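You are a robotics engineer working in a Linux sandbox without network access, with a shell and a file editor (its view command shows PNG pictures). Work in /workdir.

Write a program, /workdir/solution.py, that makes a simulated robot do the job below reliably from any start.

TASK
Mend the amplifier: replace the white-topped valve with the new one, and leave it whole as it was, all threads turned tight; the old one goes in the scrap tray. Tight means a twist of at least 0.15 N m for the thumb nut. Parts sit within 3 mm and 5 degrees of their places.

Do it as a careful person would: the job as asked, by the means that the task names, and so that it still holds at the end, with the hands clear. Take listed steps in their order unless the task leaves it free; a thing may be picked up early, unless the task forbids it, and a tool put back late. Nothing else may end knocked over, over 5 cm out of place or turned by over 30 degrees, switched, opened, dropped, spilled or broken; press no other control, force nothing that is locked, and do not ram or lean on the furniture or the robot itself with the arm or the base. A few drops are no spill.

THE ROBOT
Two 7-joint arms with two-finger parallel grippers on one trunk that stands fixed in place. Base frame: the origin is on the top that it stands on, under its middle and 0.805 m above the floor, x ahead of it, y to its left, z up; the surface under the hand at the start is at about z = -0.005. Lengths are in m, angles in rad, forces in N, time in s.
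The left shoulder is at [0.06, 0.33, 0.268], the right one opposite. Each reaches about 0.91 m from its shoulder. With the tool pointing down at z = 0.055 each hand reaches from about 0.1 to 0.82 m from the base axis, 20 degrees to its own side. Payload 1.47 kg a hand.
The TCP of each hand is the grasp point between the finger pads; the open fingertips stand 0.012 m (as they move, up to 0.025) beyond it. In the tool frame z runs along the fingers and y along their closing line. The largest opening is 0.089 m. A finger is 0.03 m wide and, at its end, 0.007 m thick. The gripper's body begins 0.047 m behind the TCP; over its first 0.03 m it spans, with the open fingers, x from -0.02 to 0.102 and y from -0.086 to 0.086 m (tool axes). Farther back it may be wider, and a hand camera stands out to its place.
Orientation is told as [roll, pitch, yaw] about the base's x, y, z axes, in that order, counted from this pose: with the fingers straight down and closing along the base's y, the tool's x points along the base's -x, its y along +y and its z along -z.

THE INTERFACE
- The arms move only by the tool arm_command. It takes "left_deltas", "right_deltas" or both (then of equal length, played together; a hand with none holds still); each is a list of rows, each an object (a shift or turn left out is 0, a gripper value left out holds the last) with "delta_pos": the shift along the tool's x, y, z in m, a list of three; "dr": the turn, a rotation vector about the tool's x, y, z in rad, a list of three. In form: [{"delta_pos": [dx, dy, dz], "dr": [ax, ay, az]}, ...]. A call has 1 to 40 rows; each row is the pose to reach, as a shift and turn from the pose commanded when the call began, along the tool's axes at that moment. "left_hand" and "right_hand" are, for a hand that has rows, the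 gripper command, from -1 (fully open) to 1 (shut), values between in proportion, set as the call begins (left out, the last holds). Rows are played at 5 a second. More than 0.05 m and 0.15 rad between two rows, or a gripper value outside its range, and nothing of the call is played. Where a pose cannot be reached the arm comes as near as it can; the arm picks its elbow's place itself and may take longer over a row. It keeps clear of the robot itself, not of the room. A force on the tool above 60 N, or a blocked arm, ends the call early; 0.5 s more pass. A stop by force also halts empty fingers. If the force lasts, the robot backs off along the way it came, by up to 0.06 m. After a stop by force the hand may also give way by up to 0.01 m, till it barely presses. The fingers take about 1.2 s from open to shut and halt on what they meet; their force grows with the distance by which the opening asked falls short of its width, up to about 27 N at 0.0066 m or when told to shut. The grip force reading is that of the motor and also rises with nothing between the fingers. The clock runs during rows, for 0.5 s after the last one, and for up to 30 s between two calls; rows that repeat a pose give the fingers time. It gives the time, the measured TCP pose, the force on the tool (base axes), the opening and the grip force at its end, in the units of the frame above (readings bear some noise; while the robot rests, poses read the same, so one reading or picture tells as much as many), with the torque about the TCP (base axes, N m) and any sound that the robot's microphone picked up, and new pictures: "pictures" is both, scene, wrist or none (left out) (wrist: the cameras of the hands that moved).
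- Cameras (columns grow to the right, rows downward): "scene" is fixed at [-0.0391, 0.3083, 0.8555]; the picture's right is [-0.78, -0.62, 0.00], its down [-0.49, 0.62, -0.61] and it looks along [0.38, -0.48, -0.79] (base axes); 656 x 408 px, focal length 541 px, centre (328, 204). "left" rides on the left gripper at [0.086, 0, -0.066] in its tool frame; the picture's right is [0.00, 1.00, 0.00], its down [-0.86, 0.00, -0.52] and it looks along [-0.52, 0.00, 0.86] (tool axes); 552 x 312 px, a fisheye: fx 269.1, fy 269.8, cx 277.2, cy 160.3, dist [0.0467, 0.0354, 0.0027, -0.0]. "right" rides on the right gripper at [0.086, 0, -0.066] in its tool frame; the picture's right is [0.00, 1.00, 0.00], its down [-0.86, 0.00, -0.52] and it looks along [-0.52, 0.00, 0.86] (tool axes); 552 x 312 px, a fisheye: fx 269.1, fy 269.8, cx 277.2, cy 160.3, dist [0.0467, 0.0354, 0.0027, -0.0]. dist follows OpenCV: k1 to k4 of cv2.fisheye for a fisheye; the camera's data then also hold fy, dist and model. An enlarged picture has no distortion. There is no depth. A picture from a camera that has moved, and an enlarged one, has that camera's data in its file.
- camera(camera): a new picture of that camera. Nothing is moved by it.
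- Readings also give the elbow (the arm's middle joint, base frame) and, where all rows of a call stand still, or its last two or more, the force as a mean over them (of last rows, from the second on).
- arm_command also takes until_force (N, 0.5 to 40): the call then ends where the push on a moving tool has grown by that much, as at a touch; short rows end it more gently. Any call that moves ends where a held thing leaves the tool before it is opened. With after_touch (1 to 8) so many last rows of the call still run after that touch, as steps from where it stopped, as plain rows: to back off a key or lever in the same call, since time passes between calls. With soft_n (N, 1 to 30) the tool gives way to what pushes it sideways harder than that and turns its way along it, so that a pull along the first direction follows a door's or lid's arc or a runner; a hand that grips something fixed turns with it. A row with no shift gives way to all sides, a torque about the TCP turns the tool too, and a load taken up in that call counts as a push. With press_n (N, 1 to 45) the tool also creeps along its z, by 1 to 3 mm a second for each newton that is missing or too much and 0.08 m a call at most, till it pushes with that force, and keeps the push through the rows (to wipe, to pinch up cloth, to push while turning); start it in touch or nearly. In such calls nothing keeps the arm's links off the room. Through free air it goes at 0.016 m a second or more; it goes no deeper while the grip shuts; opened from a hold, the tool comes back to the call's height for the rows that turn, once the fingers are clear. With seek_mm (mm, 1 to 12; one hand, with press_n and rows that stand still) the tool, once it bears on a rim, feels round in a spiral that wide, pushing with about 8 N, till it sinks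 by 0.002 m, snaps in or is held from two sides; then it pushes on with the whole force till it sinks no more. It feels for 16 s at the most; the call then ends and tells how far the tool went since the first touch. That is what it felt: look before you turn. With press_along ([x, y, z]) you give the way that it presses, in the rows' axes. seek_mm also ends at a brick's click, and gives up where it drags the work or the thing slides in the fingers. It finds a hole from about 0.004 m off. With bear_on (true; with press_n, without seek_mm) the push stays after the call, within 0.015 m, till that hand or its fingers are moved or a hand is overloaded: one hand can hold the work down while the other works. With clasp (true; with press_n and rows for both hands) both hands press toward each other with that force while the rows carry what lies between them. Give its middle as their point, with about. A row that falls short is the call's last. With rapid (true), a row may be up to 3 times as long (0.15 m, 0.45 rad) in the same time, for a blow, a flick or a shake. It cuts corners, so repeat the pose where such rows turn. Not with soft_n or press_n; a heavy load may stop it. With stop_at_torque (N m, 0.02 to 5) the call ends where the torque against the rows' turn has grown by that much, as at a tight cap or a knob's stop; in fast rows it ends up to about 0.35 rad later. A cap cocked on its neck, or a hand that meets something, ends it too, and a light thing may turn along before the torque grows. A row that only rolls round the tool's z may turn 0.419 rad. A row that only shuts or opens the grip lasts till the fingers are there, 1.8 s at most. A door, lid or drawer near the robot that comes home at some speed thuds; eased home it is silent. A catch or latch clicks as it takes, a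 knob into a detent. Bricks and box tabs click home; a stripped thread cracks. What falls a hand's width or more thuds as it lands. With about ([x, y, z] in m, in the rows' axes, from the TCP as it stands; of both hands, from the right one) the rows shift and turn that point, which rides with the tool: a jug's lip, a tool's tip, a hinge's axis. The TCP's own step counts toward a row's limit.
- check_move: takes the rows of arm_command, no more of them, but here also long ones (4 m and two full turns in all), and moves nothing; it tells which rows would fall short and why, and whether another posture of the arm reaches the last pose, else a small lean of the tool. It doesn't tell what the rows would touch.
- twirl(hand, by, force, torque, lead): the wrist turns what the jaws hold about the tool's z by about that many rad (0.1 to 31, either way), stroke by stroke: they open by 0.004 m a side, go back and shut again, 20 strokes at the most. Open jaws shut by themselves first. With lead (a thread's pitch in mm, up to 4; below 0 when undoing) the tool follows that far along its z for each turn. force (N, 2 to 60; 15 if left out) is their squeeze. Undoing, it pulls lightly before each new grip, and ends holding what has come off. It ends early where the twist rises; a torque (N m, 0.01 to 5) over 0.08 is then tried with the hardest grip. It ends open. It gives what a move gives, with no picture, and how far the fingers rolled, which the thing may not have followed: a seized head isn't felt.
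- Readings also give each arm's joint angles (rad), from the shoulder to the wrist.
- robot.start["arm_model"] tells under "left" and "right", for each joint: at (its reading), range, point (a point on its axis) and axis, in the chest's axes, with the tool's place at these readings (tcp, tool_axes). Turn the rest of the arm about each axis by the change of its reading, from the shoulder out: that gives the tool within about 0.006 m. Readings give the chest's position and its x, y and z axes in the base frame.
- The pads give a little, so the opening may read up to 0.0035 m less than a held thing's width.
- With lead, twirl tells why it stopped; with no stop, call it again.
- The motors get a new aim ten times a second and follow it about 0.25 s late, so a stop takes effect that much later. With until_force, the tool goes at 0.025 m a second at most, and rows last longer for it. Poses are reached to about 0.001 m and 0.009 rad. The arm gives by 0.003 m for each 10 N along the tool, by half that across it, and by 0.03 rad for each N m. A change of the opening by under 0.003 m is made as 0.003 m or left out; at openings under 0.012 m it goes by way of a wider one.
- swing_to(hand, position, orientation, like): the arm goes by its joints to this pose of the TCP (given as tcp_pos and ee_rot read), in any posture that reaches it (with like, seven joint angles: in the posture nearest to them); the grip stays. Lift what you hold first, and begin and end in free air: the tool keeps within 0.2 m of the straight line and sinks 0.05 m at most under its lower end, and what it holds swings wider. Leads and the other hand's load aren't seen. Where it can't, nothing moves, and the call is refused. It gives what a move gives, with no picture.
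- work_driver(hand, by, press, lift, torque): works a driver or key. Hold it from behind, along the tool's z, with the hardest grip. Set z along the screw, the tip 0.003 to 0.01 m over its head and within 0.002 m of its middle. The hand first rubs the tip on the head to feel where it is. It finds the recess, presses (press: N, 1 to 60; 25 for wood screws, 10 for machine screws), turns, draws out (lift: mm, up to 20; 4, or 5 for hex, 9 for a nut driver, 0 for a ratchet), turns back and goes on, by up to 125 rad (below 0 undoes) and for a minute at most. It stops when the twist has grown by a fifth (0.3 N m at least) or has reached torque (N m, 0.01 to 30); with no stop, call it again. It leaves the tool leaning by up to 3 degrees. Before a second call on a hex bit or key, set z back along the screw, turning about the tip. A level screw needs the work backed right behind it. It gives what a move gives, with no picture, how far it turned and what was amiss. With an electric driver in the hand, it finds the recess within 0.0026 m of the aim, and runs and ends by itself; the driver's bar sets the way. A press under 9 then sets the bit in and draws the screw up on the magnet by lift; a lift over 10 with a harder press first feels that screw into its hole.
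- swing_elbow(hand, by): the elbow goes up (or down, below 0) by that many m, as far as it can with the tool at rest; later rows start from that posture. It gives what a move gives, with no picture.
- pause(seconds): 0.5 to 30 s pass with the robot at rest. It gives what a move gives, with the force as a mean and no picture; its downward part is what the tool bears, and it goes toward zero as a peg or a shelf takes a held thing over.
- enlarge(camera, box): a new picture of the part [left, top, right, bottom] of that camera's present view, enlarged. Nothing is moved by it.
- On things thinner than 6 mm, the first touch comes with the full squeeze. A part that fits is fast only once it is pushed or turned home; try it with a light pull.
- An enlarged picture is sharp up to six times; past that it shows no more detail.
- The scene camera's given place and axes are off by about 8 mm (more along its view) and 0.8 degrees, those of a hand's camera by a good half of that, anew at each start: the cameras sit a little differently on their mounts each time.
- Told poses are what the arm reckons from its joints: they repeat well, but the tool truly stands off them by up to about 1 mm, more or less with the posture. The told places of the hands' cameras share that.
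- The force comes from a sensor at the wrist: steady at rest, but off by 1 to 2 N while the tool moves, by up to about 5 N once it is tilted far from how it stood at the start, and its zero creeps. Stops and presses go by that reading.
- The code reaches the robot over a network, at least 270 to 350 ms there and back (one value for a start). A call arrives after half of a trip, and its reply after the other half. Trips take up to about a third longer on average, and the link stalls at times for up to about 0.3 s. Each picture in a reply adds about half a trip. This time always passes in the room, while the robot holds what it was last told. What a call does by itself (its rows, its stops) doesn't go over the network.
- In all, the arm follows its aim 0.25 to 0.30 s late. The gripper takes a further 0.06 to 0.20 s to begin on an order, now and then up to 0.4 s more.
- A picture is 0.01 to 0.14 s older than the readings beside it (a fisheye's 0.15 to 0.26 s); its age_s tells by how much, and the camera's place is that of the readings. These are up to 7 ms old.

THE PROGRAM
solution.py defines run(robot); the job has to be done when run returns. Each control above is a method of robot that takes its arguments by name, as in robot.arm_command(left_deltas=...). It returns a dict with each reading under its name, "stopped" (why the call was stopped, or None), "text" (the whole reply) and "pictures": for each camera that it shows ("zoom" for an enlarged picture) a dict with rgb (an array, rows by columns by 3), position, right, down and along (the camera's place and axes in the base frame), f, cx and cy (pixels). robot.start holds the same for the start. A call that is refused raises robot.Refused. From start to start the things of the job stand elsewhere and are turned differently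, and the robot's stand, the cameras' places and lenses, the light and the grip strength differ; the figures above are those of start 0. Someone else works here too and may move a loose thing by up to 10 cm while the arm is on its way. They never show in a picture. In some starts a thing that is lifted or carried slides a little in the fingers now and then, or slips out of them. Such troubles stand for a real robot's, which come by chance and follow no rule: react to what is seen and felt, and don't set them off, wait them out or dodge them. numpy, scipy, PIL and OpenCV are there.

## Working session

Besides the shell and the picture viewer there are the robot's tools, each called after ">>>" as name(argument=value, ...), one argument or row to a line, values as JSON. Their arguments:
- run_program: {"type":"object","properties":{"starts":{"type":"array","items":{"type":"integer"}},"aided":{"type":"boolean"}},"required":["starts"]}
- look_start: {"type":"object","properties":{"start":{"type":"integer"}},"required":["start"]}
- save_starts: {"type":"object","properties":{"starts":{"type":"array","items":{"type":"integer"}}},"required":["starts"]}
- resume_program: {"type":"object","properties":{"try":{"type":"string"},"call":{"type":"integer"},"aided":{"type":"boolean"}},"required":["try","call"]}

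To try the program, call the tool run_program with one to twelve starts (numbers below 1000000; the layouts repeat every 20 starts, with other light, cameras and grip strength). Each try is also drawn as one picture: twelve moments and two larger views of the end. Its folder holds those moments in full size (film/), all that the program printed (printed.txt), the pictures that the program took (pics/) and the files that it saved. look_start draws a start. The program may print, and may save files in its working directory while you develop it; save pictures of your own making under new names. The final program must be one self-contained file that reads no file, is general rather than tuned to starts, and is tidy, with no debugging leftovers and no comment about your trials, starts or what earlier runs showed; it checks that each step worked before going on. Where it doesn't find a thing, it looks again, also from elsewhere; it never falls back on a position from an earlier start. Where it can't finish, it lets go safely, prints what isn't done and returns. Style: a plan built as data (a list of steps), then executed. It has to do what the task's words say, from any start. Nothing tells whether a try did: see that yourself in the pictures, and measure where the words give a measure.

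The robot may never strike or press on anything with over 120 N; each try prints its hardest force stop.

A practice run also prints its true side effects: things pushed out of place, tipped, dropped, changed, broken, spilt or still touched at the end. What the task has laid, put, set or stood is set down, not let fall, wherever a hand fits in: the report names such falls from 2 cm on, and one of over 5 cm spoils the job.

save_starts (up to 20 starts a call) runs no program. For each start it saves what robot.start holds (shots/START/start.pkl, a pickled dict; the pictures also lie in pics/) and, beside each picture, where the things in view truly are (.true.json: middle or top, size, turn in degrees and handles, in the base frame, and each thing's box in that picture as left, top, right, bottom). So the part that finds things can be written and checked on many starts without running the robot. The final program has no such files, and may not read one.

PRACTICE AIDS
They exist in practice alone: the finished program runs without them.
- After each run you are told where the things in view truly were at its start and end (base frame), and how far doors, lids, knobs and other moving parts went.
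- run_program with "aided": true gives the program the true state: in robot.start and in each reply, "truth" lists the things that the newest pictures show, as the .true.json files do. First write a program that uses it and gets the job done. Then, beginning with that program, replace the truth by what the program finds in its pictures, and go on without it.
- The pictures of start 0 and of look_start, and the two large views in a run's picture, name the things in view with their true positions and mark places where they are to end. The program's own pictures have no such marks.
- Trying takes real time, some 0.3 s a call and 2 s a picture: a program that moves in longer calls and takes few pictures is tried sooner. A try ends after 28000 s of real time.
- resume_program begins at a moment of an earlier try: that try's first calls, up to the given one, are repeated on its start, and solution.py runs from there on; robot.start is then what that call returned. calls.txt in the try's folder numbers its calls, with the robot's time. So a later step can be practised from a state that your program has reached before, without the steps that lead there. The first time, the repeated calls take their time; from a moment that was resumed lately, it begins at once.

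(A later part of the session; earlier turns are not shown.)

>>> run_program(
  starts=[21,22,24,25,27,29,33,35,37,40],
  aided=true,
)

```text
start 21: the program ran to its end; ended at 50 s after 33 calls; force stops 0; side effects: none; picture: runs/013_start21/film.png
truly, at the start (base frame, m): valve cage middle [0.335, 0.024, 0.093], turned -96.0 degrees; preamp valve middle [0.34, 0.068, 0.077], turned -96.0 degrees; mains valve middle [0.33, -0.02, 0.081], turned -96.0 degrees; new valve middle [0.298, -0.14, 0.015], turned 52.0 degrees; thumb nut middle [0.344, 0.105, 0.145], turned -96.0 degrees; thumb nut middle [0.326, -0.058, 0.145], turned -96.0 degrees; white-topped valve middle [0.335, 0.024, 0.084], turned -96.0 degrees; scrap tray top [0.316, -0.281, 0.008], turned -96.0 degrees; fret rubber middle [0.541, -0.271, 0.488], turned -93.0 degrees; fret file middle [0.585, -0.023, 0.483], turned -109.0 degrees; guitar slide middle [0.613, 0.114, 0.505], turned -97.0 degrees; guitar slide middle [0.619, 0.171, 0.505], turned -94.0 degrees; amplifier middle [0.365, 0.02, 0.077], turned -96.0 degrees; guitar slide middle [0.673, 0.107, 0.505], turned -98.0 degrees; guitar slide middle [0.678, 0.165, 0.505], turned -96.0 degrees; amplifier board middle [0.319, 0.016, 0.01], turned -96.0 degrees
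truly, at the end (base frame, m): valve cage middle [0.335, 0.024, 0.093], turned -96.0 degrees; preamp valve middle [0.34, 0.068, 0.077], turned -96.0 degrees; mains valve middle [0.33, -0.02, 0.081], turned -96.0 degrees; new valve middle [0.298, -0.14, 0.015], turned 52.0 degrees; thumb nut middle [0.344, 0.105, 0.145], turned -96.0 degrees; thumb nut middle [0.326, -0.058, 0.145], turned -96.0 degrees; white-topped valve middle [0.335, 0.024, 0.084], turned -96.0 degrees; scrap tray top [0.316, -0.281, 0.008], turned -96.0 degrees; amplifier middle [0.365, 0.02, 0.077], turned -96.0 degrees; amplifier board middle [0.319, 0.016, 0.01], turned -96.0 degrees; amplifier leaflet middle [0.55, -0.135, 0.139], turned -103.0 degrees; scrap tray middle [0.316, -0.281, 0.017], turned -96.0 degrees; felt polishing block middle [0.221, -0.406, 0.013], turned -96.0 degrees; fret setter middle [0.609, -0.436, 0.548], turned 83.0 degrees; fret rubber middle [0.541, -0.271, 0.488], turned -93.0 degrees; fret file middle [0.585, -0.023, 0.483], turned -109.0 degrees
truly, parts that move: bench tuner switch turns from 0 (shut) to 50 (open) degrees: -0 at the start, -0 to -0 on the way, -0 at the end; battery tester test button slides from 0 (shut) to 4 (open) mm: -0 at the start, -0 to -0 on the way, -0 at the end
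 right t 3.3 p [ 0.2512 -0.5597  0.4002] rpy [0.0, 0.001, -1.197] w 0.0887 g 0.1 f [-0.1  0.   0. ] tq [ 0.01 -0.03  0.  ] q [0.51, -0.965, -0.677, 2.002, -0.579, 1.923, -2.086] []
 left t 5.2 p [0.22   0.03   0.3393] rpy [0.002, -0.002, 0.0] w 0.0887 g 0.1 f [0.1 0.  0.4] tq [0.   0.02 0.  ] q [0.777, -0.485, 0.234, 2.166, 0.106, 1.45, -2.169] []
A [0.611, -0.398, 0.049, 2.19, 0.019, 1.347, -2.189]
A [0.616, -0.332, 0.052, 2.47, 0.021, 1.002, -2.187]
A [0.436, -0.325, 0.218, 2.456, 0.087, 1.011, -0.974]
A [0.206, -0.365, 0.436, 2.464, 0.176, 1.014, 0.524]
A [-0.091, -0.431, 0.707, 2.456, 0.316, 1.045, 1.972]
A [0.271, -0.517, 0.375, 2.332, 0.185, 1.299, 0.55]
A [0.508, -0.483, -0.033, 2.592, -0.014, 1.04, -1.086]
B [0.639, -0.18, 0.211, 2.325, 0.044, 0.99, -0.745]
B [0.684, 0.038, 0.29, 2.093, -0.016, 1.016, -0.59]
touch left t 44.7 p [ 0.3263 -0.0572  0.1753] rpy [0.0, -0.003, 1.569] w 0.0 g 22.3 f [-0.2  0.2  1.1] tq [0.02 0.01 0.01] q [0.684, 0.065, 0.291, 2.126, -0.026, 0.958, -0.583] ["stopped in row 16 (left hand): the force on the tool changed by as much as was asked; the commanded pose now lies on the row's line, as far along as the tool got"]
touch left t 46.1 p [ 0.3264 -0.0574  0.1753] rpy [0.0, -0.003, 1.569] w 0.0 g 22.2 f [-0.3  0.2  3.1] tq [ 0.02  0.02 -0.01] q [0.684, 0.065, 0.291, 2.126, -0.026, 0.955, -0.585] []
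wall 55.24120235443115

start 22: the program ran to its end; ended at 52 s after 33 calls; force stops 0; side effects: none; picture: runs/013_start22/film.png
truly, at the start (base frame, m): valve cage middle [0.299, 0.122, 0.092], turned -92.0 degrees; preamp valve middle [0.301, 0.166, 0.076], turned -92.0 degrees; mains valve middle [0.298, 0.078, 0.08], turned -92.0 degrees; new valve middle [0.318, -0.04, 0.014], turned 82.0 degrees; thumb nut middle [0.302, 0.204, 0.144], turned -92.0 degrees; thumb nut middle [0.297, 0.04, 0.145], turned 117.0 degrees; white-topped valve middle [0.299, 0.122, 0.083], turned -92.0 degrees; scrap tray top [0.234, -0.164, 0.008], turned -94.0 degrees; amplifier leaflet middle [0.528, 0.008, 0.138], turned -96.0 degrees; punch stand middle [0.635, -0.226, 0.501], turned 88.0 degrees; scrap tray middle [0.234, -0.164, 0.016], turned -94.0 degrees; amplifier middle [0.329, 0.121, 0.076], turned -92.0 degrees; open wax tin middle [0.383, -0.321, 0.005], turned -92.0 degrees; amplifier board middle [0.284, 0.112, 0.009], turned -92.0 degrees; felt polishing block middle [0.223, -0.317, 0.013], turned -92.0 degrees; polishing cloth middle [0.551, -0.313, -0.002], its own corners [[0.495, -0.252, -0.005], [0.493, -0.259, -0.003], [0.496, -0.259, -0.001], [0.504, -0.255, 0.0]], 28% lying open
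truly, at the end (base frame, m): valve cage middle [0.299, 0.122, 0.092], turned -92.0 degrees; preamp valve middle [0.301, 0.166, 0.076], turned -92.0 degrees; mains valve middle [0.298, 0.078, 0.08], turned -92.0 degrees; new valve middle [0.318, -0.037, 0.014], turned 82.0 degrees; thumb nut middle [0.302, 0.204, 0.144], turned -92.0 degrees; thumb nut middle [0.297, 0.04, 0.145], turned 117.0 degrees; white-topped valve middle [0.299, 0.122, 0.083], turned -92.0 degrees; scrap tray top [0.234, -0.164, 0.008], turned -94.0 degrees; amplifier middle [0.329, 0.121, 0.076], turned -92.0 degrees; amplifier leaflet middle [0.528, 0.008, 0.138], turned -96.0 degrees; amplifier board middle [0.284, 0.112, 0.009], turned -92.0 degrees; scrap tray middle [0.234, -0.164, 0.016], turned -94.0 degrees; felt polishing block middle [0.223, -0.317, 0.013], turned -92.0 degrees; open wax tin middle [0.383, -0.321, 0.005], turned -92.0 degrees; guitar slide middle [0.569, 0.235, 0.505], turned -92.0 degrees
truly, parts that move: bench tuner switch turns from 0 (shut) to 50 (open) degrees: -0 at the start, -0 to -0 on the way, -0 at the end; battery tester test button slides from 0 (shut) to 4 (open) mm: -0 at the start, -0 to -0 on the way, -0 at the end; cloths drawer slides from 0 (shut) to 336 (open) mm: 34.8 at the start, 34.8 to 34.8 on the way, 34.8 at the end
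 right t 3.3 p [ 0.2493 -0.5604  0.4007] rpy [0.0, 0.002, -1.201] w 0.0888 g 0.0 f [ 0.2  0.2 -0.3] tq [-0.04  0.    0.  ] q [0.257, -0.826, -0.623, 2.025, -0.457, 1.813, -2.255] []
 left t 6.1 p [0.2205 0.0308 0.3408] rpy [0.0, 0.0, 0.0] w 0.0888 g 0.0 f [ 0.1 -0.2 -0.1] tq [ 0.01  0.02 -0.01] q [1.107, -0.471, -0.021, 2.166, -0.01, 1.447, -2.053] []
A [0.873, -0.75, -0.271, 2.41, -0.183, 1.463, -2.15]
A [0.846, -0.724, -0.332, 2.719, -0.239, 1.127, -2.145]
A [0.578, -0.681, -0.091, 2.721, -0.065, 1.101, -1.033]
A [0.227, -0.693, 0.234, 2.714, 0.161, 1.115, 0.33]
A [-0.127, -0.794, 0.543, 2.707, 0.41, 1.176, 1.684]
A [0.298, -0.843, 0.166, 2.555, 0.126, 1.422, 0.391]
A [0.586, -0.852, -0.358, 2.779, -0.283, 1.201, -1.119]
B [0.82, -0.499, -0.084, 2.604, -0.054, 1.035, -0.792]
B [0.881, -0.286, 0.003, 2.429, 0.003, 0.997, -0.693]
touch left t 46.8 p [0.296  0.04   0.1766] rpy [0.001, 0.002, 1.566] w 0.0 g 22.9 f [-0.1 -0.2  0.3] tq [0.05 0.01 0.01] q [0.88, -0.258, 0.007, 2.466, 0.005, 0.932, -0.693] ["stopped in row 15 (left hand): the force on the tool changed by as much as was asked; the commanded pose now lies on the row's line, as far along as the tool got"]
touch left t 48.3 p [0.2961 0.0399 0.1766] rpy [0.0, 0.004, 1.567] w 0.0 g 22.3 f [-0.3  0.   2.4] tq [0.05 0.01 0.02] q [0.88, -0.257, 0.007, 2.466, 0.005, 0.932, -0.691] []
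wall 49.85193634033203

start 24: the program ran to its end; ended at 53 s after 33 calls; force stops 0; side effects: none; picture: runs/013_start24/film.png
truly, at the start (base frame, m): valve cage middle [0.329, 0.145, 0.091], turned -96.0 degrees; new valve middle [0.211, 0.003, 0.013], turned 55.0 degrees; thumb nut middle [0.337, 0.227, 0.144], turned -72.0 degrees; thumb nut middle [0.32, 0.064, 0.143], turned 22.0 degrees; scrap tray top [0.311, -0.159, 0.006], turned -96.0 degrees; amplifier leaflet middle [0.58, -0.001, 0.137], turned -95.0 degrees; amplifier middle [0.358, 0.142, 0.075], turned -96.0 degrees; scrap tray middle [0.311, -0.159, 0.015], turned -96.0 degrees; amplifier board middle [0.313, 0.137, 0.008], turned -96.0 degrees; bench tuner switch middle [0.564, 0.397, 0.038], turned to -0.0 degrees (shut 0.0, open 50.0); open wax tin middle [0.376, -0.302, 0.003], turned -96.0 degrees
truly, at the end (base frame, m): valve cage middle [0.329, 0.145, 0.091], turned -96.0 degrees; preamp valve middle [0.333, 0.189, 0.075], turned -96.0 degrees; mains valve middle [0.324, 0.102, 0.079], turned -96.0 degrees; new valve middle [0.212, 0.005, 0.013], turned 55.0 degrees; thumb nut middle [0.337, 0.227, 0.144], turned -72.0 degrees; thumb nut middle [0.32, 0.064, 0.143], turned 22.0 degrees; white-topped valve middle [0.329, 0.145, 0.082], turned -96.0 degrees; scrap tray top [0.311, -0.159, 0.006], turned -96.0 degrees; amplifier middle [0.358, 0.142, 0.075], turned -96.0 degrees; amplifier board middle [0.313, 0.137, 0.008], turned -96.0 degrees; scrap tray middle [0.311, -0.159, 0.015], turned -96.0 degrees; amplifier leaflet middle [0.58, -0.001, 0.137], turned -95.0 degrees; felt polishing block middle [0.217, -0.285, 0.011], turned -96.0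 degrees
truly, parts that move: bench tuner switch turns from 0 (shut) to 50 (open) degrees: -0 at the start, -0 to -0 on the way, -0 at the end; battery tester test button slides from 0 (shut) to 4 (open) mm: -0 at the start, -0 to -0 on the way, -0 at the end
 right t 3.6 p [ 0.2486 -0.5598  0.4004] rpy [0.0, 0.002, -1.199] w 0.0888 g 0.0 f [-0.5  0.3 -0.2] tq [-0.04 -0.08  0.  ] q [0.117, -0.764, -0.572, 2.037, -0.391, 1.768, -2.342] []
 left t 6.2 p [0.2198 0.0298 0.34  ] rpy [0.0, 0.0, 0.0] w 0.0888 g 0.1 f [ 0.2  0.3 -0.2] tq [-0.05  0.03  0.  ] q [1.066, -0.468, 0.012, 2.166, 0.005, 1.443, -2.065] []
A [0.806, -0.677, -0.326, 2.358, -0.206, 1.436, -2.26]
A [0.787, -0.632, -0.391, 2.656, -0.258, 1.093, -2.26]
A [0.51, -0.588, -0.143, 2.66, -0.091, 1.068, -1.136]
A [0.204, -0.585, 0.138, 2.66, 0.091, 1.065, 0.276]
A [-0.131, -0.646, 0.443, 2.655, 0.295, 1.1, 1.669]
A [0.264, -0.749, 0.096, 2.513, 0.066, 1.374, 0.318]
A [0.552, -0.716, -0.421, 2.697, -0.3, 1.138, -1.211]
B [0.775, -0.494, -0.143, 2.602, -0.079, 1.028, -0.885]
B [0.843, -0.286, -0.044, 2.438, -0.017, 0.991, -0.763]
touch left t 47.4 p [0.3206 0.0644 0.1743] rpy [0.0, -0.002, 1.569] w 0.0 g 18.3 f [ 0.4 -0.1  0.8] tq [-0.01  0.04  0.  ] q [0.841, -0.258, -0.044, 2.473, -0.016, 0.927, -0.764] ["stopped in row 16 (left hand): the force on the tool changed by as much as was asked; the commanded pose now lies on the row's line, as far along as the tool got"]
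touch left t 48.9 p [0.3206 0.0644 0.1743] rpy [0.0, 0.0, 1.569] w 0.0 g 18.2 f [-0.4  0.7  2.9] tq [-0.01  0.05 -0.01] q [0.841, -0.26, -0.044, 2.475, -0.016, 0.927, -0.766] []
wall 52.588780641555786

start 25: the program ran to its end; ended at 56 s after 33 calls; force stops 0; side effects: none; picture: runs/013_start25/film.png
truly, at the start (base frame, m): valve cage middle [0.307, 0.136, 0.088], turned -96.0 degrees; new valve middle [0.213, -0.06, 0.01], turned 27.0 degrees; thumb nut middle [0.316, 0.218, 0.14], turned -96.0 degrees; thumb nut middle [0.298, 0.055, 0.14], turned -96.0 degrees; scrap tray top [0.226, -0.143, 0.004], turned 169.0 degrees; fret file middle [0.543, 0.026, 0.478], turned -107.0 degrees; guitar slide middle [0.584, 0.228, 0.501], turned -97.0 degrees; guitar slide middle [0.59, 0.286, 0.501], turned -94.0 degrees; guitar slide middle [0.594, 0.348, 0.501], turned -93.0 degrees; punch stand middle [0.597, -0.232, 0.497], turned 94.0 degrees; guitar slide middle [0.656, 0.341, 0.501], turned -97.0 degrees; guitar slide middle [0.66, 0.4, 0.501], turned -93.0 degrees; amplifier leaflet middle [0.56, -0.037, 0.134], turned -100.0 degrees; amplifier middle [0.337, 0.133, 0.072], turned -96.0 degrees; guitar slide middle [0.667, 0.461, 0.501], turned -96.0 degrees; scrap tray middle [0.226, -0.143, 0.012], turned 169.0 degrees
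truly, at the end (base frame, m): valve cage middle [0.307, 0.136, 0.088], turned -96.0 degrees; preamp valve middle [0.312, 0.18, 0.072], turned -96.0 degrees; mains valve middle [0.302, 0.092, 0.076], turned -96.0 degrees; new valve middle [0.215, -0.059, 0.01], turned 27.0 degrees; thumb nut middle [0.316, 0.218, 0.14], turned -96.0 degrees; thumb nut middle [0.298, 0.055, 0.14], turned -96.0 degrees; white-topped valve middle [0.307, 0.136, 0.079], turned -96.0 degrees; scrap tray top [0.226, -0.143, 0.004], turned 169.0 degrees; scrap tray middle [0.226, -0.143, 0.012], turned 169.0 degrees; amplifier middle [0.337, 0.133, 0.072], turned -96.0 degrees; amplifier board middle [0.291, 0.128, 0.005], turned -96.0 degrees; amplifier leaflet middle [0.56, -0.037, 0.134], turned -100.0 degrees; felt polishing block middle [0.196, -0.295, 0.009], turned -96.0 degrees; open wax tin middle [0.355, -0.311, 0.001], turned -96.0 degrees
truly, parts that move: bench tuner switch turns from 0 (shut) to 50 (open) degrees: -0 at the start, -0 to -0 on the way, -0 at the end; battery tester test button slides from 0 (shut) to 4 (open) mm: -0 at the start, -0 to -0 on the way, -0 at the end
 right t 4.1 p [ 0.2504 -0.5596  0.3999] rpy [0.0, -0.002, -1.201] w 0.0888 g 0.0 f [ 0.1 -0.3  0.1] tq [0.04 0.02 0.01] q [0.215, -0.806, -0.607, 2.033, -0.438, 1.794, -2.278] []
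 left t 7.2 p [0.2205 0.0298 0.34  ] rpy [-0.001, 0.0, 0.003] w 0.0888 g 0.1 f [0.  0.2 0.1] tq [-0.04 -0.01  0.01] q [1.234, -0.473, -0.119, 2.166, -0.054, 1.443, -2.004] []
A [0.984, -0.768, -0.396, 2.4, -0.272, 1.471, -2.126]
A [0.963, -0.737, -0.501, 2.702, -0.363, 1.136, -2.11]
A [0.67, -0.658, -0.239, 2.707, -0.162, 1.089, -1.016]
A [0.332, -0.649, 0.077, 2.716, 0.049, 1.073, 0.372]
A [-0.021, -0.7, 0.401, 2.705, 0.283, 1.11, 1.735]
A [0.398, -0.812, 0.045, 2.56, 0.033, 1.388, 0.422]
A [0.674, -0.843, -0.494, 2.754, -0.391, 1.192, -1.087]
B [0.953, -0.536, -0.246, 2.628, -0.143, 1.049, -0.763]
B [1.028, -0.318, -0.162, 2.47, -0.061, 0.984, -0.665]
touch left t 49.9 p [0.2986 0.0557 0.1708] rpy [0.0, 0.0, 1.571] w 0.0 g 22.0 f [-0.1  0.4  0.6] tq [-0.02 -0.02  0.01] q [1.025, -0.288, -0.164, 2.508, -0.059, 0.92, -0.668] ["stopped in row 16 (left hand): the force on the tool changed by as much as was asked; the commanded pose now lies on the row's line, as far along as the tool got"]
touch left t 51.4 p [0.2988 0.055  0.1709] rpy [-0.002, 0.002, 1.571] w 0.0 g 22.7 f [ 0.2 -0.7  2.5] tq [-0.05 -0.01  0.01] q [1.025, -0.288, -0.164, 2.506, -0.058, 0.916, -0.67] []
wall 53.38902020454407

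start 27: the program ran to its end; ended at 51 s after 33 calls; force stops 0; side effects: none; picture: runs/013_start27/film.png
truly, at the start (base frame, m): valve cage middle [0.323, 0.1, 0.093], turned -85.0 degrees; preamp valve middle [0.319, 0.144, 0.077], turned -85.0 degrees; new valve middle [0.379, -0.086, 0.015], turned 50.0 degrees; thumb nut middle [0.316, 0.182, 0.146], turned 163.0 degrees; thumb nut middle [0.33, 0.018, 0.147], turned -146.0 degrees; white-topped valve middle [0.323, 0.1, 0.084], turned -85.0 degrees; scrap tray top [0.214, -0.071, 0.009], turned 164.0 degrees; fret rubber middle [0.591, -0.203, 0.491], turned -89.0 degrees; guitar slide middle [0.577, 0.244, 0.506], turned -86.0 degrees; fret file middle [0.594, 0.039, 0.483], turned -92.0 degrees; bushing drift middle [0.662, -0.138, 0.549], turned 101.0 degrees; punch stand middle [0.673, -0.197, 0.502], turned 101.0 degrees; pin punch middle [0.669, -0.177, 0.549], turned 101.0 degrees; guitar slide middle [0.561, 0.422, 0.506], turned -86.0 degrees; guitar slide middle [0.637, 0.249, 0.506], turned -86.0 degrees; centre punch middle [0.677, -0.216, 0.549], turned 101.0 degrees
truly, at the end (base frame, m): valve cage middle [0.323, 0.1, 0.093], turned -85.0 degrees; preamp valve middle [0.319, 0.144, 0.077], turned -85.0 degrees; mains valve middle [0.327, 0.056, 0.081], turned -85.0 degrees; new valve middle [0.38, -0.084, 0.015], turned 50.0 degrees; thumb nut middle [0.316, 0.182, 0.146], turned 163.0 degrees; thumb nut middle [0.33, 0.018, 0.147], turned -146.0 degrees; white-topped valve middle [0.323, 0.1, 0.084], turned -85.0 degrees; scrap tray top [0.214, -0.071, 0.009], turned 164.0 degrees; amplifier middle [0.353, 0.103, 0.077], turned -85.0 degrees;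 amplifier leaflet middle [0.585, 0.009, 0.139], turned -92.0 degrees; amplifier board middle [0.309, 0.089, 0.01], turned -85.0 degrees; scrap tray middle [0.214, -0.071, 0.017], turned 164.0 degrees; fret file middle [0.594, 0.039, 0.483], turned -92.0 degrees; open wax tin middle [0.456, -0.33, 0.006], turned 95.0 degrees; fret rubber middle [0.591, -0.203, 0.491], turned -89.0 degrees; felt polishing block middle [0.296, -0.344, 0.014], turned -85.0 degrees
truly, parts that move: bench tuner switch turns from 0 (shut) to 50 (open) degrees: -0 at the start, -0 to -0 on the way, -0 at the end; battery tester test button slides from 0 (shut) to 4 (open) mm: -0 at the start, -0 to -0 on the way, -0 at the end; cloths drawer slides from 0 (shut) to 336 (open) mm: 26.6 at the start, 26.6 to 26.6 on the way, 26.6 at the end
 right t 3.2 p [ 0.2488 -0.5605  0.4002] rpy [-0.002, 0.0, -1.201] w 0.0889 g 0.1 f [0.  0.1 0.3] tq [0. 0. 0.] q [0.464, -0.944, -0.67, 2.009, -0.562, 1.906, -2.115] []
 left t 6.0 p [0.2195 0.0303 0.3399] rpy [0.0, 0.0, 0.002] w 0.0889 g 0.0 f [-0.3  0.2 -0.1] tq [-0.03 -0.04  0.  ] q [1.223, -0.475, -0.11, 2.168, -0.051, 1.445, -2.007] []
A [1.016, -0.681, -0.349, 2.349, -0.22, 1.447, -2.075]
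A [0.984, -0.639, -0.419, 2.649, -0.276, 1.105, -2.073]
A [0.728, -0.592, -0.187, 2.655, -0.117, 1.075, -0.944]
A [0.386, -0.588, 0.126, 2.655, 0.084, 1.073, 0.452]
A [0.061, -0.642, 0.419, 2.653, 0.281, 1.1, 1.843]
A [0.447, -0.735, 0.101, 2.499, 0.068, 1.375, 0.508]
A [0.721, -0.78, -0.414, 2.726, -0.312, 1.175, -1.025]
B [0.963, -0.36, -0.236, 2.478, -0.099, 1.018, -0.771]
B [1.023, -0.159, -0.157, 2.299, -0.031, 1.0, -0.689]
touch left t 45.3 p [0.3294 0.0177 0.1778] rpy [-0.002, -0.002, 1.567] w 0.0 g 21.8 f [0.1 0.4 0.7] tq [-0.04  0.03  0.  ] q [1.019, -0.129, -0.155, 2.334, -0.028, 0.937, -0.693] ["stopped in row 16 (left hand): the force on the tool changed by as much as was asked; the commanded pose now lies on the row's line, as far along as the tool got"]
touch left t 46.7 p [0.3295 0.0176 0.1778] rpy [-0.002, 0.0, 1.567] w 0.0 g 22.2 f [-0.2  0.6  2.6] tq [-0.03  0.02 -0.01] q [1.019, -0.129, -0.155, 2.334, -0.026, 0.935, -0.693] []
wall 48.67799615859985

start 29: the program ran to its end; ended at 50 s after 33 calls; force stops 0; side effects: none; picture: runs/013_start29/film.png
truly, at the start (base frame, m): valve cage middle [0.323, 0.083, 0.096], turned -88.0 degrees; new valve middle [0.25, -0.111, 0.018], turned -13.0 degrees; thumb nut middle [0.32, 0.165, 0.149], turned 77.0 degrees; thumb nut middle [0.327, 0.001, 0.148], turned -88.0 degrees; scrap tray top [0.315, -0.211, 0.012], turned 95.0 degrees; fret file middle [0.584, 0.026, 0.486], turned -89.0 degrees; fret rubber middle [0.596, -0.187, 0.494], turned -90.0 degrees; amplifier middle [0.353, 0.085, 0.08], turned -88.0 degrees; punch stand middle [0.674, -0.256, 0.505], turned 100.0 degrees; amplifier leaflet middle [0.566, 0.001, 0.142], turned -94.0 degrees; amplifier board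 middle [0.309, 0.073, 0.013], turned -88.0 degrees; scrap tray middle [0.315, -0.211, 0.02], turned 95.0 degrees; bench tuner switch middle [0.519, 0.367, 0.043], turned to -0.0 degrees (shut 0.0, open 50.0); felt polishing block middle [0.277, -0.359, 0.017], turned -88.0 degrees; open wax tin middle [0.437, -0.352, 0.009], turned 92.0 degrees
truly, at the end (base frame, m): valve cage middle [0.323, 0.083, 0.096], turned -88.0 degrees; preamp valve middle [0.321, 0.127, 0.08], turned -88.0 degrees; mains valve middle [0.325, 0.039, 0.084], turned -88.0 degrees; new valve middle [0.252, -0.111, 0.018], turned -13.0 degrees; thumb nut middle [0.32, 0.165, 0.149], turned 77.0 degrees; thumb nut middle [0.327, 0.001, 0.148], turned -88.0 degrees; white-topped valve middle [0.323, 0.083, 0.087], turned -88.0 degrees; scrap tray top [0.315, -0.211, 0.012], turned 95.0 degrees; amplifier middle [0.353, 0.085, 0.08], turned -88.0 degrees; amplifier board middle [0.309, 0.073, 0.013], turned -88.0 degrees; scrap tray middle [0.315, -0.211, 0.02], turned 95.0 degrees; amplifier leaflet middle [0.566, 0.001, 0.142], turned -94.0 degrees; felt polishing block middle [0.277, -0.359, 0.017], turned -88.0 degrees; cloths drawer middle [0.115, -0.116, -0.13], slid to 0.0 (shut 0.0, open 0.336); open wax tin middle [0.437, -0.352, 0.009], turned 92.0 degrees; fret file middle [0.584, 0.026, 0.486], turned -89.0 degrees
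truly, parts that move: bench tuner switch turns from 0 (shut) to 50 (open) degrees: -0 at the start, -0 to -0 on the way, -0 at the end; battery tester test button slides from 0 (shut) to 4 (open) mm: -0 at the start, -0 to -0 on the way, -0 at the end; cloths drawer slides from 0 (shut) to 336 (open) mm: 0 at the start, 0 to 0 on the way, 0 at the end
 right t 2.9 p [ 0.2494 -0.5604  0.4002] rpy [-0.003, -0.002, -1.201] w 0.0888 g 0.1 f [-0.2 -0.1  0. ] tq [ 0.   -0.01 -0.01] q [0.504, -0.967, -0.674, 2.004, -0.583, 1.927, -2.086] []
 left t 4.8 p [0.2195 0.03   0.3396] rpy [0.002, -0.002, -0.002] w 0.0888 g 0.0 f [-0.1  0.2 -0.6] tq [-0.03  0.    0.  ] q [1.269, -0.476, -0.141, 2.168, -0.068, 1.447, -1.991] []
A [1.07, -0.642, -0.368, 2.314, -0.22, 1.44, -2.04]
A [1.042, -0.592, -0.433, 2.609, -0.267, 1.096, -2.04]
A [0.789, -0.546, -0.206, 2.613, -0.12, 1.07, -0.897]
A [0.457, -0.539, 0.098, 2.618, 0.061, 1.061, 0.508]
A [0.147, -0.585, 0.384, 2.615, 0.234, 1.086, 1.934]
A [0.534, -0.684, 0.068, 2.466, 0.042, 1.358, 0.574]
A [0.798, -0.747, -0.429, 2.697, -0.311, 1.169, -0.965]
B [1.037, -0.333, -0.267, 2.45, -0.101, 1.016, -0.733]
B [1.091, -0.124, -0.197, 2.26, -0.028, 1.004, -0.66]
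touch left t 44.0 p [0.3269 0.0013 0.179 ] rpy [0.0, 0.0, 1.571] w 0.0 g 22.9 f [-0.4  0.3  0.5] tq [-0.01 -0.03  0.  ] q [1.086, -0.096, -0.194, 2.292, -0.023, 0.942, -0.665] ["stopped in row 16 (left hand): the force on the tool changed by as much as was asked; the commanded pose now lies on the row's line, as far along as the tool got"]
touch left t 45.5 p [0.3269 0.0013 0.179 ] rpy [0.0, 0.0, 1.571] w 0.0 g 22.6 f [-0.6  0.5  2.6] tq [0.04 0.02 0.01] q [1.086, -0.096, -0.194, 2.293, -0.023, 0.942, -0.665] []
wall 50.165525674819946

start 33: the program ran to its end; ended at 50 s after 33 calls; force stops 0; side effects: none; picture: runs/013_start33/film.png
truly, at the start (base frame, m): valve cage middle [0.288, 0.131, 0.093], turned -97.0 degrees; preamp valve middle [0.293, 0.175, 0.077], turned -97.0 degrees; mains valve middle [0.283, 0.088, 0.081], turned -97.0 degrees; new valve middle [0.267, -0.042, 0.015], turned 43.0 degrees; thumb nut middle [0.298, 0.213, 0.145], turned -97.0 degrees; thumb nut middle [0.279, 0.05, 0.146], turned 16.0 degrees; white-topped valve middle [0.288, 0.131, 0.084], turned -97.0 degrees; scrap tray top [0.238, -0.147, 0.009], turned -142.0 degrees; fret rubber middle [0.484, -0.183, 0.488], turned -102.0 degrees; amplifier leaflet middle [0.532, -0.041, 0.139], turned -100.0 degrees; amplifier middle [0.318, 0.128, 0.077], turned -97.0 degrees; scrap tray middle [0.238, -0.147, 0.017], turned -142.0 degrees; amplifier board middle [0.272, 0.123, 0.01], turned -97.0 degrees; open wax tin middle [0.331, -0.317, 0.006], turned -97.0 degrees; bench tuner switch middle [0.526, 0.38, 0.04], turned to -0.0 degrees (shut 0.0, open 50.0); polishing cloth middle [0.499, -0.324, -0.001], its own corners [[0.45, -0.259, -0.004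], [0.447, -0.265, -0.002], [0.45, -0.266, 0.0], [0.458, -0.262, 0.001]], 28% lying open
truly, at the end (base frame, m): valve cage middle [0.288, 0.131, 0.093], turned -97.0 degrees; preamp valve middle [0.293, 0.175, 0.077], turned -97.0 degrees; mains valve middle [0.283, 0.088, 0.081], turned -97.0 degrees; new valve middle [0.268, -0.04, 0.015], turned 43.0 degrees; thumb nut middle [0.298, 0.213, 0.145], turned -97.0 degrees; thumb nut middle [0.279, 0.05, 0.146], turned 16.0 degrees; white-topped valve middle [0.288, 0.131, 0.084], turned -97.0 degrees; scrap tray top [0.238, -0.147, 0.009], turned -142.0 degrees; amplifier middle [0.318, 0.128, 0.077], turned -97.0 degrees; amplifier board middle [0.272, 0.123, 0.01], turned -97.0 degrees; scrap tray middle [0.238, -0.147, 0.017], turned -142.0 degrees; amplifier leaflet middle [0.532, -0.041, 0.139], turned -100.0 degrees; felt polishing block middle [0.172, -0.298, 0.014], turned -97.0 degrees; fret rubber middle [0.484, -0.183, 0.488], turned -102.0 degrees; open wax tin middle [0.331, -0.317, 0.006], turned -97.0 degrees; cloths drawer middle [0.025, -0.029, -0.133], slid to 0.0262 (shut 0.0, open 0.336)
truly, parts that move: bench tuner switch turns from 0 (shut) to 50 (open) degrees: -0 at the start, -0 to -0 on the way, -0 at the end; battery tester test button slides from 0 (shut) to 4 (open) mm: -0 at the start, -0 to -0 on the way, -0 at the end; cloths drawer slides from 0 (shut) to 336 (open) mm: 26.2 at the start, 26.2 to 26.2 on the way, 26.2 at the end
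 right t 4.1 p [ 0.2509 -0.5595  0.3999] rpy [0.0, -0.002, -1.199] w 0.0888 g 0.1 f [0.1 0.  0. ] tq [0.   0.03 0.  ] q [0.264, -0.829, -0.623, 2.028, -0.461, 1.81, -2.248] []
 left t 6.3 p [0.2196 0.0297 0.3402] rpy [0.0, 0.0, 0.0] w 0.0888 g 0.0 f [-0.2  0.1  0. ] tq [-0.02 -0.02  0.  ] q [0.967, -0.471, 0.089, 2.164, 0.04, 1.447, -2.101] []
A [0.747, -0.768, -0.199, 2.428, -0.136, 1.47, -2.224]
A [0.731, -0.735, -0.251, 2.733, -0.185, 1.138, -2.225]
A [0.445, -0.714, 0.01, 2.738, 0.009, 1.117, -1.122]
A [0.073, -0.757, 0.347, 2.728, 0.257, 1.154, 0.225]
A [-0.272, -0.89, 0.637, 2.712, 0.506, 1.253, 1.555]
A [0.155, -0.897, 0.243, 2.567, 0.19, 1.456, 0.295]
A [0.473, -0.855, -0.284, 2.789, -0.225, 1.201, -1.21]
B [0.71, -0.579, 0.03, 2.656, 0.017, 1.066, -0.846]
B [0.759, -0.358, 0.14, 2.485, 0.056, 1.009, -0.712]
touch left t 45.2 p [0.2797 0.0497 0.1773] rpy [-0.002, 0.0, 1.571] w 0.0 g 22.5 f [-0.2  0.3  0.5] tq [-0.01  0.   -0.01] q [0.757, -0.326, 0.145, 2.52, 0.056, 0.942, -0.709] ["stopped in row 16 (left hand): the force on the tool changed by as much as was asked; the commanded pose now lies on the row's line, as far along as the tool got"]
touch left t 46.7 p [0.2791 0.0504 0.1772] rpy [-0.003, 0.002, 1.571] w 0.0 g 22.8 f [-0.1  0.1  2.6] tq [0. 0. 0.] q [0.757, -0.33, 0.143, 2.524, 0.056, 0.941, -0.71] []
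wall 49.52760887145996

start 35: the program ran to its end; ended at 50 s after 33 calls; force stops 0; side effects: none; picture: runs/013_start35/film.png
truly, at the start (base frame, m): 
truly, at the end (base frame, m): valve cage middle [0.341, 0.005, 0.088], turned -92.0 degrees; preamp valve middle [0.343, 0.049, 0.072], turned -92.0 degrees; mains valve middle [0.34, -0.039, 0.076], turned -92.0 degrees; new valve middle [0.327, -0.161, 0.01], turned 9.0 degrees; thumb nut middle [0.344, 0.087, 0.14], turned -92.0 degrees; thumb nut middle [0.338, -0.077, 0.141], turned -92.0 degrees; white-topped valve middle [0.341, 0.005, 0.079], turned -92.0 degrees; scrap tray top [0.201, -0.141, 0.004], turned -103.0 degrees; amplifier middle [0.371, 0.004, 0.072], turned -92.0 degrees; amplifier board middle [0.326, -0.005, 0.005], turned -92.0 degrees; scrap tray middle [0.201, -0.141, 0.012], turned -103.0 degrees; amplifier leaflet middle [0.587, -0.092, 0.134], turned -96.0 degrees; fret file middle [0.59, -0.059, 0.478], turned -98.0 degrees; felt polishing block middle [0.26, -0.433, 0.009], turned -92.0 degrees; fret rubber middle [0.581, -0.295, 0.483], turned -105.0 degrees; open wax tin middle [0.419, -0.439, 0.001], turned 88.0 degrees
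truly, parts that move: bench tuner switch turns from 0 (shut) to 50 (open) degrees: -0 at the start, -0 to -0 on the way, -0 at the end; battery tester test button slides from 0 (shut) to 4 (open) mm: -0 at the start, -0 to -0 on the way, -0 at the end
 right t 3.3 p [ 0.2508 -0.56    0.4001] rpy [-0.004, 0.002, -1.201] w 0.0887 g 0.1 f [ 0.   0.1 -0.1] tq [-0.02 -0.01  0.01] q [0.644, -1.052, -0.684, 1.986, -0.648, 2.004, -1.984] []
 left t 5.2 p [0.2198 0.03   0.3398] rpy [0.002, -0.002, 0.003] w 0.0887 g 0.0 f [-0.4  0.   0. ] tq [-0.02 -0.06  0.02] q [0.812, -0.482, 0.208, 2.164, 0.093, 1.45, -2.154] []
A [0.654, -0.353, 0.044, 2.168, 0.019, 1.332, -2.155]
A [0.654, -0.278, 0.052, 2.438, 0.016, 0.977, -2.143]
A [0.494, -0.288, 0.206, 2.442, 0.066, 0.979, -0.923]
A [0.281, -0.304, 0.405, 2.438, 0.141, 0.988, 0.592]
A [0.045, -0.342, 0.623, 2.429, 0.239, 1.009, 2.089]
A [0.36, -0.459, 0.339, 2.314, 0.152, 1.265, 0.618]
A [0.571, -0.445, -0.049, 2.578, -0.021, 1.016, -1.031]
B [0.695, -0.094, 0.171, 2.248, 0.017, 0.988, -0.721]
B [0.744, 0.113, 0.236, 2.012, -0.031, 1.018, -0.574]
touch left t 45.1 p [ 0.3387 -0.0767  0.171 ] rpy [0.0, 0.0, 1.574] w 0.0 g 21.2 f [-0.4  0.7  0.5] tq [-0.02 -0.01  0.02] q [0.744, 0.141, 0.236, 2.046, -0.04, 0.96, -0.567] ["stopped in row 17 (left hand): the force on the tool changed by as much as was asked; the commanded pose now lies on the row's line, as far along as the tool got"]
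touch left t 46.5 p [ 0.3388 -0.0769  0.171 ] rpy [0.0, 0.0, 1.574] w 0.0 g 21.8 f [-0.4  0.4  2.2] tq [0.03 0.01 0.02] q [0.744, 0.141, 0.236, 2.046, -0.04, 0.96, -0.567] []
wall 49.27090907096863

start 37: the program ran to its end; ended at 53 s after 33 calls; force stops 0; side effects: none; picture: runs/013_start37/film.png
truly, at the start (base frame, m): valve cage middle [0.324, 0.173, 0.097], turned -92.0 degrees; preamp valve middle [0.326, 0.217, 0.081], turned -92.0 degrees; mains valve middle [0.322, 0.129, 0.085], turned -92.0 degrees; new valve middle [0.19, -0.043, 0.019], turned 80.0 degrees; thumb nut middle [0.327, 0.255, 0.151], turned 121.0 degrees; thumb nut middle [0.321, 0.091, 0.15], turned 166.0 degrees; white-topped valve middle [0.324, 0.173, 0.088], turned -92.0 degrees; scrap tray top [0.364, -0.059, 0.013], turned -76.0 degrees; guitar slide middle [0.595, 0.283, 0.51], turned -93.0 degrees; fret file middle [0.582, 0.064, 0.487], turned -98.0 degrees; amplifier middle [0.354, 0.171, 0.081], turned -92.0 degrees; amplifier board middle [0.309, 0.163, 0.014], turned -92.0 degrees; bench tuner switch middle [0.542, 0.439, 0.044], turned to -0.0 degrees (shut 0.0, open 50.0); amplifier leaflet middle [0.598, 0.047, 0.143], turned -96.0 degrees; scrap tray middle [0.364, -0.059, 0.021], turned -76.0 degrees
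truly, at the end (base frame, m): valve cage middle [0.324, 0.173, 0.097], turned -92.0 degrees; preamp valve middle [0.326, 0.217, 0.081], turned -92.0 degrees; mains valve middle [0.322, 0.129, 0.085], turned -92.0 degrees; new valve middle [0.19, -0.043, 0.019], turned 80.0 degrees; thumb nut middle [0.327, 0.255, 0.151], turned 121.0 degrees; thumb nut middle [0.321, 0.091, 0.15], turned 166.0 degrees; white-topped valve middle [0.324, 0.173, 0.088], turned -92.0 degrees; scrap tray top [0.364, -0.059, 0.013], turned -76.0 degrees; scrap tray middle [0.364, -0.059, 0.021], turned -76.0 degrees; amplifier board middle [0.309, 0.163, 0.014], turned -92.0 degrees; amplifier middle [0.354, 0.171, 0.081], turned -92.0 degrees; felt polishing block middle [0.241, -0.264, 0.018], turned -92.0 degrees; cloths drawer middle [0.061, -0.007, -0.129], slid to 0.0386 (shut 0.0, open 0.336); open wax tin middle [0.401, -0.271, 0.01], turned -92.0 degrees; amplifier leaflet middle [0.598, 0.047, 0.143], turned -96.0 degrees
truly, parts that move: bench tuner switch turns from 0 (shut) to 50 (open) degrees: -0 at the start, -0 to -0 on the way, -0 at the end; battery tester test button slides from 0 (shut) to 4 (open) mm: -0 at the start, -0 to -0 on the way, -0 at the end; cloths drawer slides from 0 (shut) to 336 (open) mm: 38.6 at the start, 38.6 to 38.6 on the way, 38.6 at the end
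 right t 4.3 p [ 0.2508 -0.5589  0.3994] rpy [0.003, -0.004, -1.201] w 0.0889 g 0.1 f [ 0.1  0.  -0.4] tq [0.01 0.01 0.01] q [0.283, -0.845, -0.627, 2.032, -0.471, 1.815, -2.231] []
 left t 6.9 p [0.2202 0.0292 0.3397] rpy [0.002, 0.002, 0.0] w 0.0889 g 0.1 f [ 0.1 -0.1  0.2] tq [0.02 0.03 0.  ] q [1.063, -0.466, 0.014, 2.164, 0.007, 1.445, -2.068] []
A [0.789, -0.763, -0.351, 2.377, -0.241, 1.494, -2.295]
A [0.759, -0.74, -0.429, 2.686, -0.311, 1.162, -2.283]
A [0.468, -0.672, -0.171, 2.688, -0.122, 1.126, -1.185]
A [0.115, -0.677, 0.145, 2.697, 0.099, 1.117, 0.187]
A [-0.237, -0.742, 0.452, 2.683, 0.328, 1.168, 1.541]
A [0.178, -0.819, 0.087, 2.529, 0.068, 1.429, 0.23]
A [0.492, -0.791, -0.447, 2.709, -0.34, 1.196, -1.274]
B [0.724, -0.557, -0.161, 2.623, -0.098, 1.072, -0.934]
B [0.803, -0.367, -0.061, 2.482, -0.017, 1.025, -0.824]
touch left t 47.1 p [0.3213 0.0908 0.1805] rpy [0.003, 0.007, 1.564] w 0.0 g 17.5 f [ 0.1 -0.1  0.6] tq [0.01 0.   0.  ] q [0.801, -0.335, -0.061, 2.522, -0.016, 0.953, -0.826] ["stopped in row 17 (left hand): the force on the tool changed by as much as was asked; the commanded pose now lies on the row's line, as far along as the tool got"]
touch left t 48.5 p [0.3213 0.0908 0.1805] rpy [0.003, 0.007, 1.564] w 0.0 g 22.0 f [-0.5  0.4  2.8] tq [0.05 0.03 0.02] q [0.801, -0.333, -0.061, 2.522, -0.016, 0.953, -0.826] []
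wall 50.636215925216675

start 40: the program ran to its end; ended at 53 s after 33 calls; force stops 0; side effects: none; picture: runs/013_start40/film.png
truly, at the start (base frame, m): valve cage middle [0.309, 0.062, 0.092], turned -90.0 degrees; new valve middle [0.182, 0.006, 0.014], turned -75.0 degrees; thumb nut middle [0.309, 0.144, 0.145], turned 70.0 degrees; thumb nut middle [0.308, -0.02, 0.144], turned -90.0 degrees; scrap tray top [0.266, -0.227, 0.008], turned 77.0 degrees; guitar slide middle [0.575, 0.181, 0.505], turned -91.0 degrees; guitar slide middle [0.576, 0.239, 0.505], turned -88.0 degrees; guitar slide middle [0.636, 0.18, 0.505], turned -92.0 degrees; guitar slide middle [0.635, 0.238, 0.505], turned -90.0 degrees; guitar slide middle [0.635, 0.3, 0.505], turned -92.0 degrees; amplifier middle [0.339, 0.062, 0.076], turned -90.0 degrees; amplifier leaflet middle [0.543, -0.048, 0.138], turned -94.0 degrees; amplifier board middle [0.293, 0.052, 0.009], turned -90.0 degrees; bench tuner switch middle [0.518, 0.335, 0.039], turned to -0.0 degrees (shut 0.0, open 50.0); scrap tray middle [0.266, -0.227, 0.016], turned 77.0 degrees
truly, at the end (base frame, m): valve cage middle [0.309, 0.062, 0.092], turned -90.0 degrees; preamp valve middle [0.309, 0.106, 0.076], turned -90.0 degrees; mains valve middle [0.308, 0.018, 0.08], turned -90.0 degrees; new valve middle [0.182, 0.006, 0.014], turned -75.0 degrees; thumb nut middle [0.309, 0.144, 0.145], turned 70.0 degrees; thumb nut middle [0.308, -0.02, 0.144], turned -90.0 degrees; white-topped valve middle [0.309, 0.062, 0.083], turned -90.0 degrees; scrap tray top [0.266, -0.227, 0.008], turned 77.0 degrees; amplifier middle [0.339, 0.062, 0.076], turned -90.0 degrees; amplifier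 board middle [0.293, 0.052, 0.009], turned -90.0 degrees; scrap tray middle [0.266, -0.227, 0.016], turned 77.0 degrees; amplifier leaflet middle [0.543, -0.048, 0.138], turned -94.0 degrees; cloths drawer middle [0.04, -0.126, -0.134], slid to 0.0504 (shut 0.0, open 0.336); felt polishing block middle [0.24, -0.378, 0.013], turned -90.0 degrees
truly, parts that move: bench tuner switch turns from 0 (shut) to 50 (open) degrees: -0 at the start, -0 to -0 on the way, -0 at the end; battery tester test button slides from 0 (shut) to 4 (open) mm: -0 at the start, -0 to -0 on the way, -0 at the end; cloths drawer slides from 0 (shut) to 336 (open) mm: 50.4 at the start, 50.4 to 50.4 on the way, 50.4 at the end
 right t 3.0 p [ 0.2501 -0.5608  0.3999] rpy [0.0, -0.002, -1.201] w 0.0887 g 0.1 f [ 0.1  0.  -0.3] tq [-0.01  0.02  0.  ] q [0.482, -0.955, -0.674, 2.007, -0.571, 1.909, -2.103] []
 left t 5.0 p [0.2193 0.0295 0.3401] rpy [0.002, 0.002, 0.002] w 0.0887 g 0.1 f [0.1 0.1 0. ] tq [-0.01  0.02  0.  ] q [1.051, -0.468, 0.024, 2.164, 0.012, 1.447, -2.07] []
A [0.867, -0.588, -0.175, 2.325, -0.093, 1.398, -2.103]
A [0.853, -0.536, -0.197, 2.62, -0.12, 1.051, -2.098]
A [0.604, -0.513, 0.037, 2.611, 0.017, 1.047, -0.946]
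A [0.291, -0.552, 0.323, 2.615, 0.19, 1.061, 0.473]
A [-0.037, -0.639, 0.614, 2.604, 0.391, 1.117, 1.873]
A [0.365, -0.695, 0.253, 2.463, 0.168, 1.361, 0.524]
A [0.66, -0.71, -0.234, 2.726, -0.168, 1.115, -1.014]
B [0.834, -0.309, -0.005, 2.452, -0.005, 0.998, -0.742]
B [0.876, -0.098, 0.077, 2.246, 0.005, 0.995, -0.625]
touch left t 46.8 p [ 0.3087 -0.02    0.1745] rpy [0.0, -0.003, 1.569] w 0.0 g 22.2 f [0.1 0.1 1. ] tq [-0.01  0.04  0.01] q [0.873, -0.068, 0.08, 2.278, 0.003, 0.934, -0.623] ["stopped in row 16 (left hand): the force on the tool changed by as much as was asked; the commanded pose now lies on the row's line, as far along as the tool got"]
touch left t 48.3 p [ 0.3088 -0.0201  0.1745] rpy [0.0, -0.002, 1.569] w 0.0 g 22.3 f [-0.2  0.6  2.8] tq [-0.04  0.03  0.  ] q [0.873, -0.068, 0.08, 2.278, 0.003, 0.932, -0.623] []
wall 52.91329526901245
```

```bash
cd /workdir; grep wall runs/0{1,2}*/printed.txt | tail -10
```

```text
runs/013_start21/printed.txt:wall 55.24120235443115
runs/013_start22/printed.txt:wall 49.85193634033203
runs/013_start24/printed.txt:wall 52.588780641555786
runs/013_start25/printed.txt:wall 53.38902020454407
runs/013_start27/printed.txt:wall 48.67799615859985
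runs/013_start29/printed.txt:wall 50.165525674819946
runs/013_start33/printed.txt:wall 49.52760887145996
runs/013_start35/printed.txt:wall 49.27090907096863
runs/013_start37/printed.txt:wall 50.636215925216675
runs/013_start40/printed.txt:wall 52.91329526901245grep: runs/02*/printed.txt: No such file or directory
```

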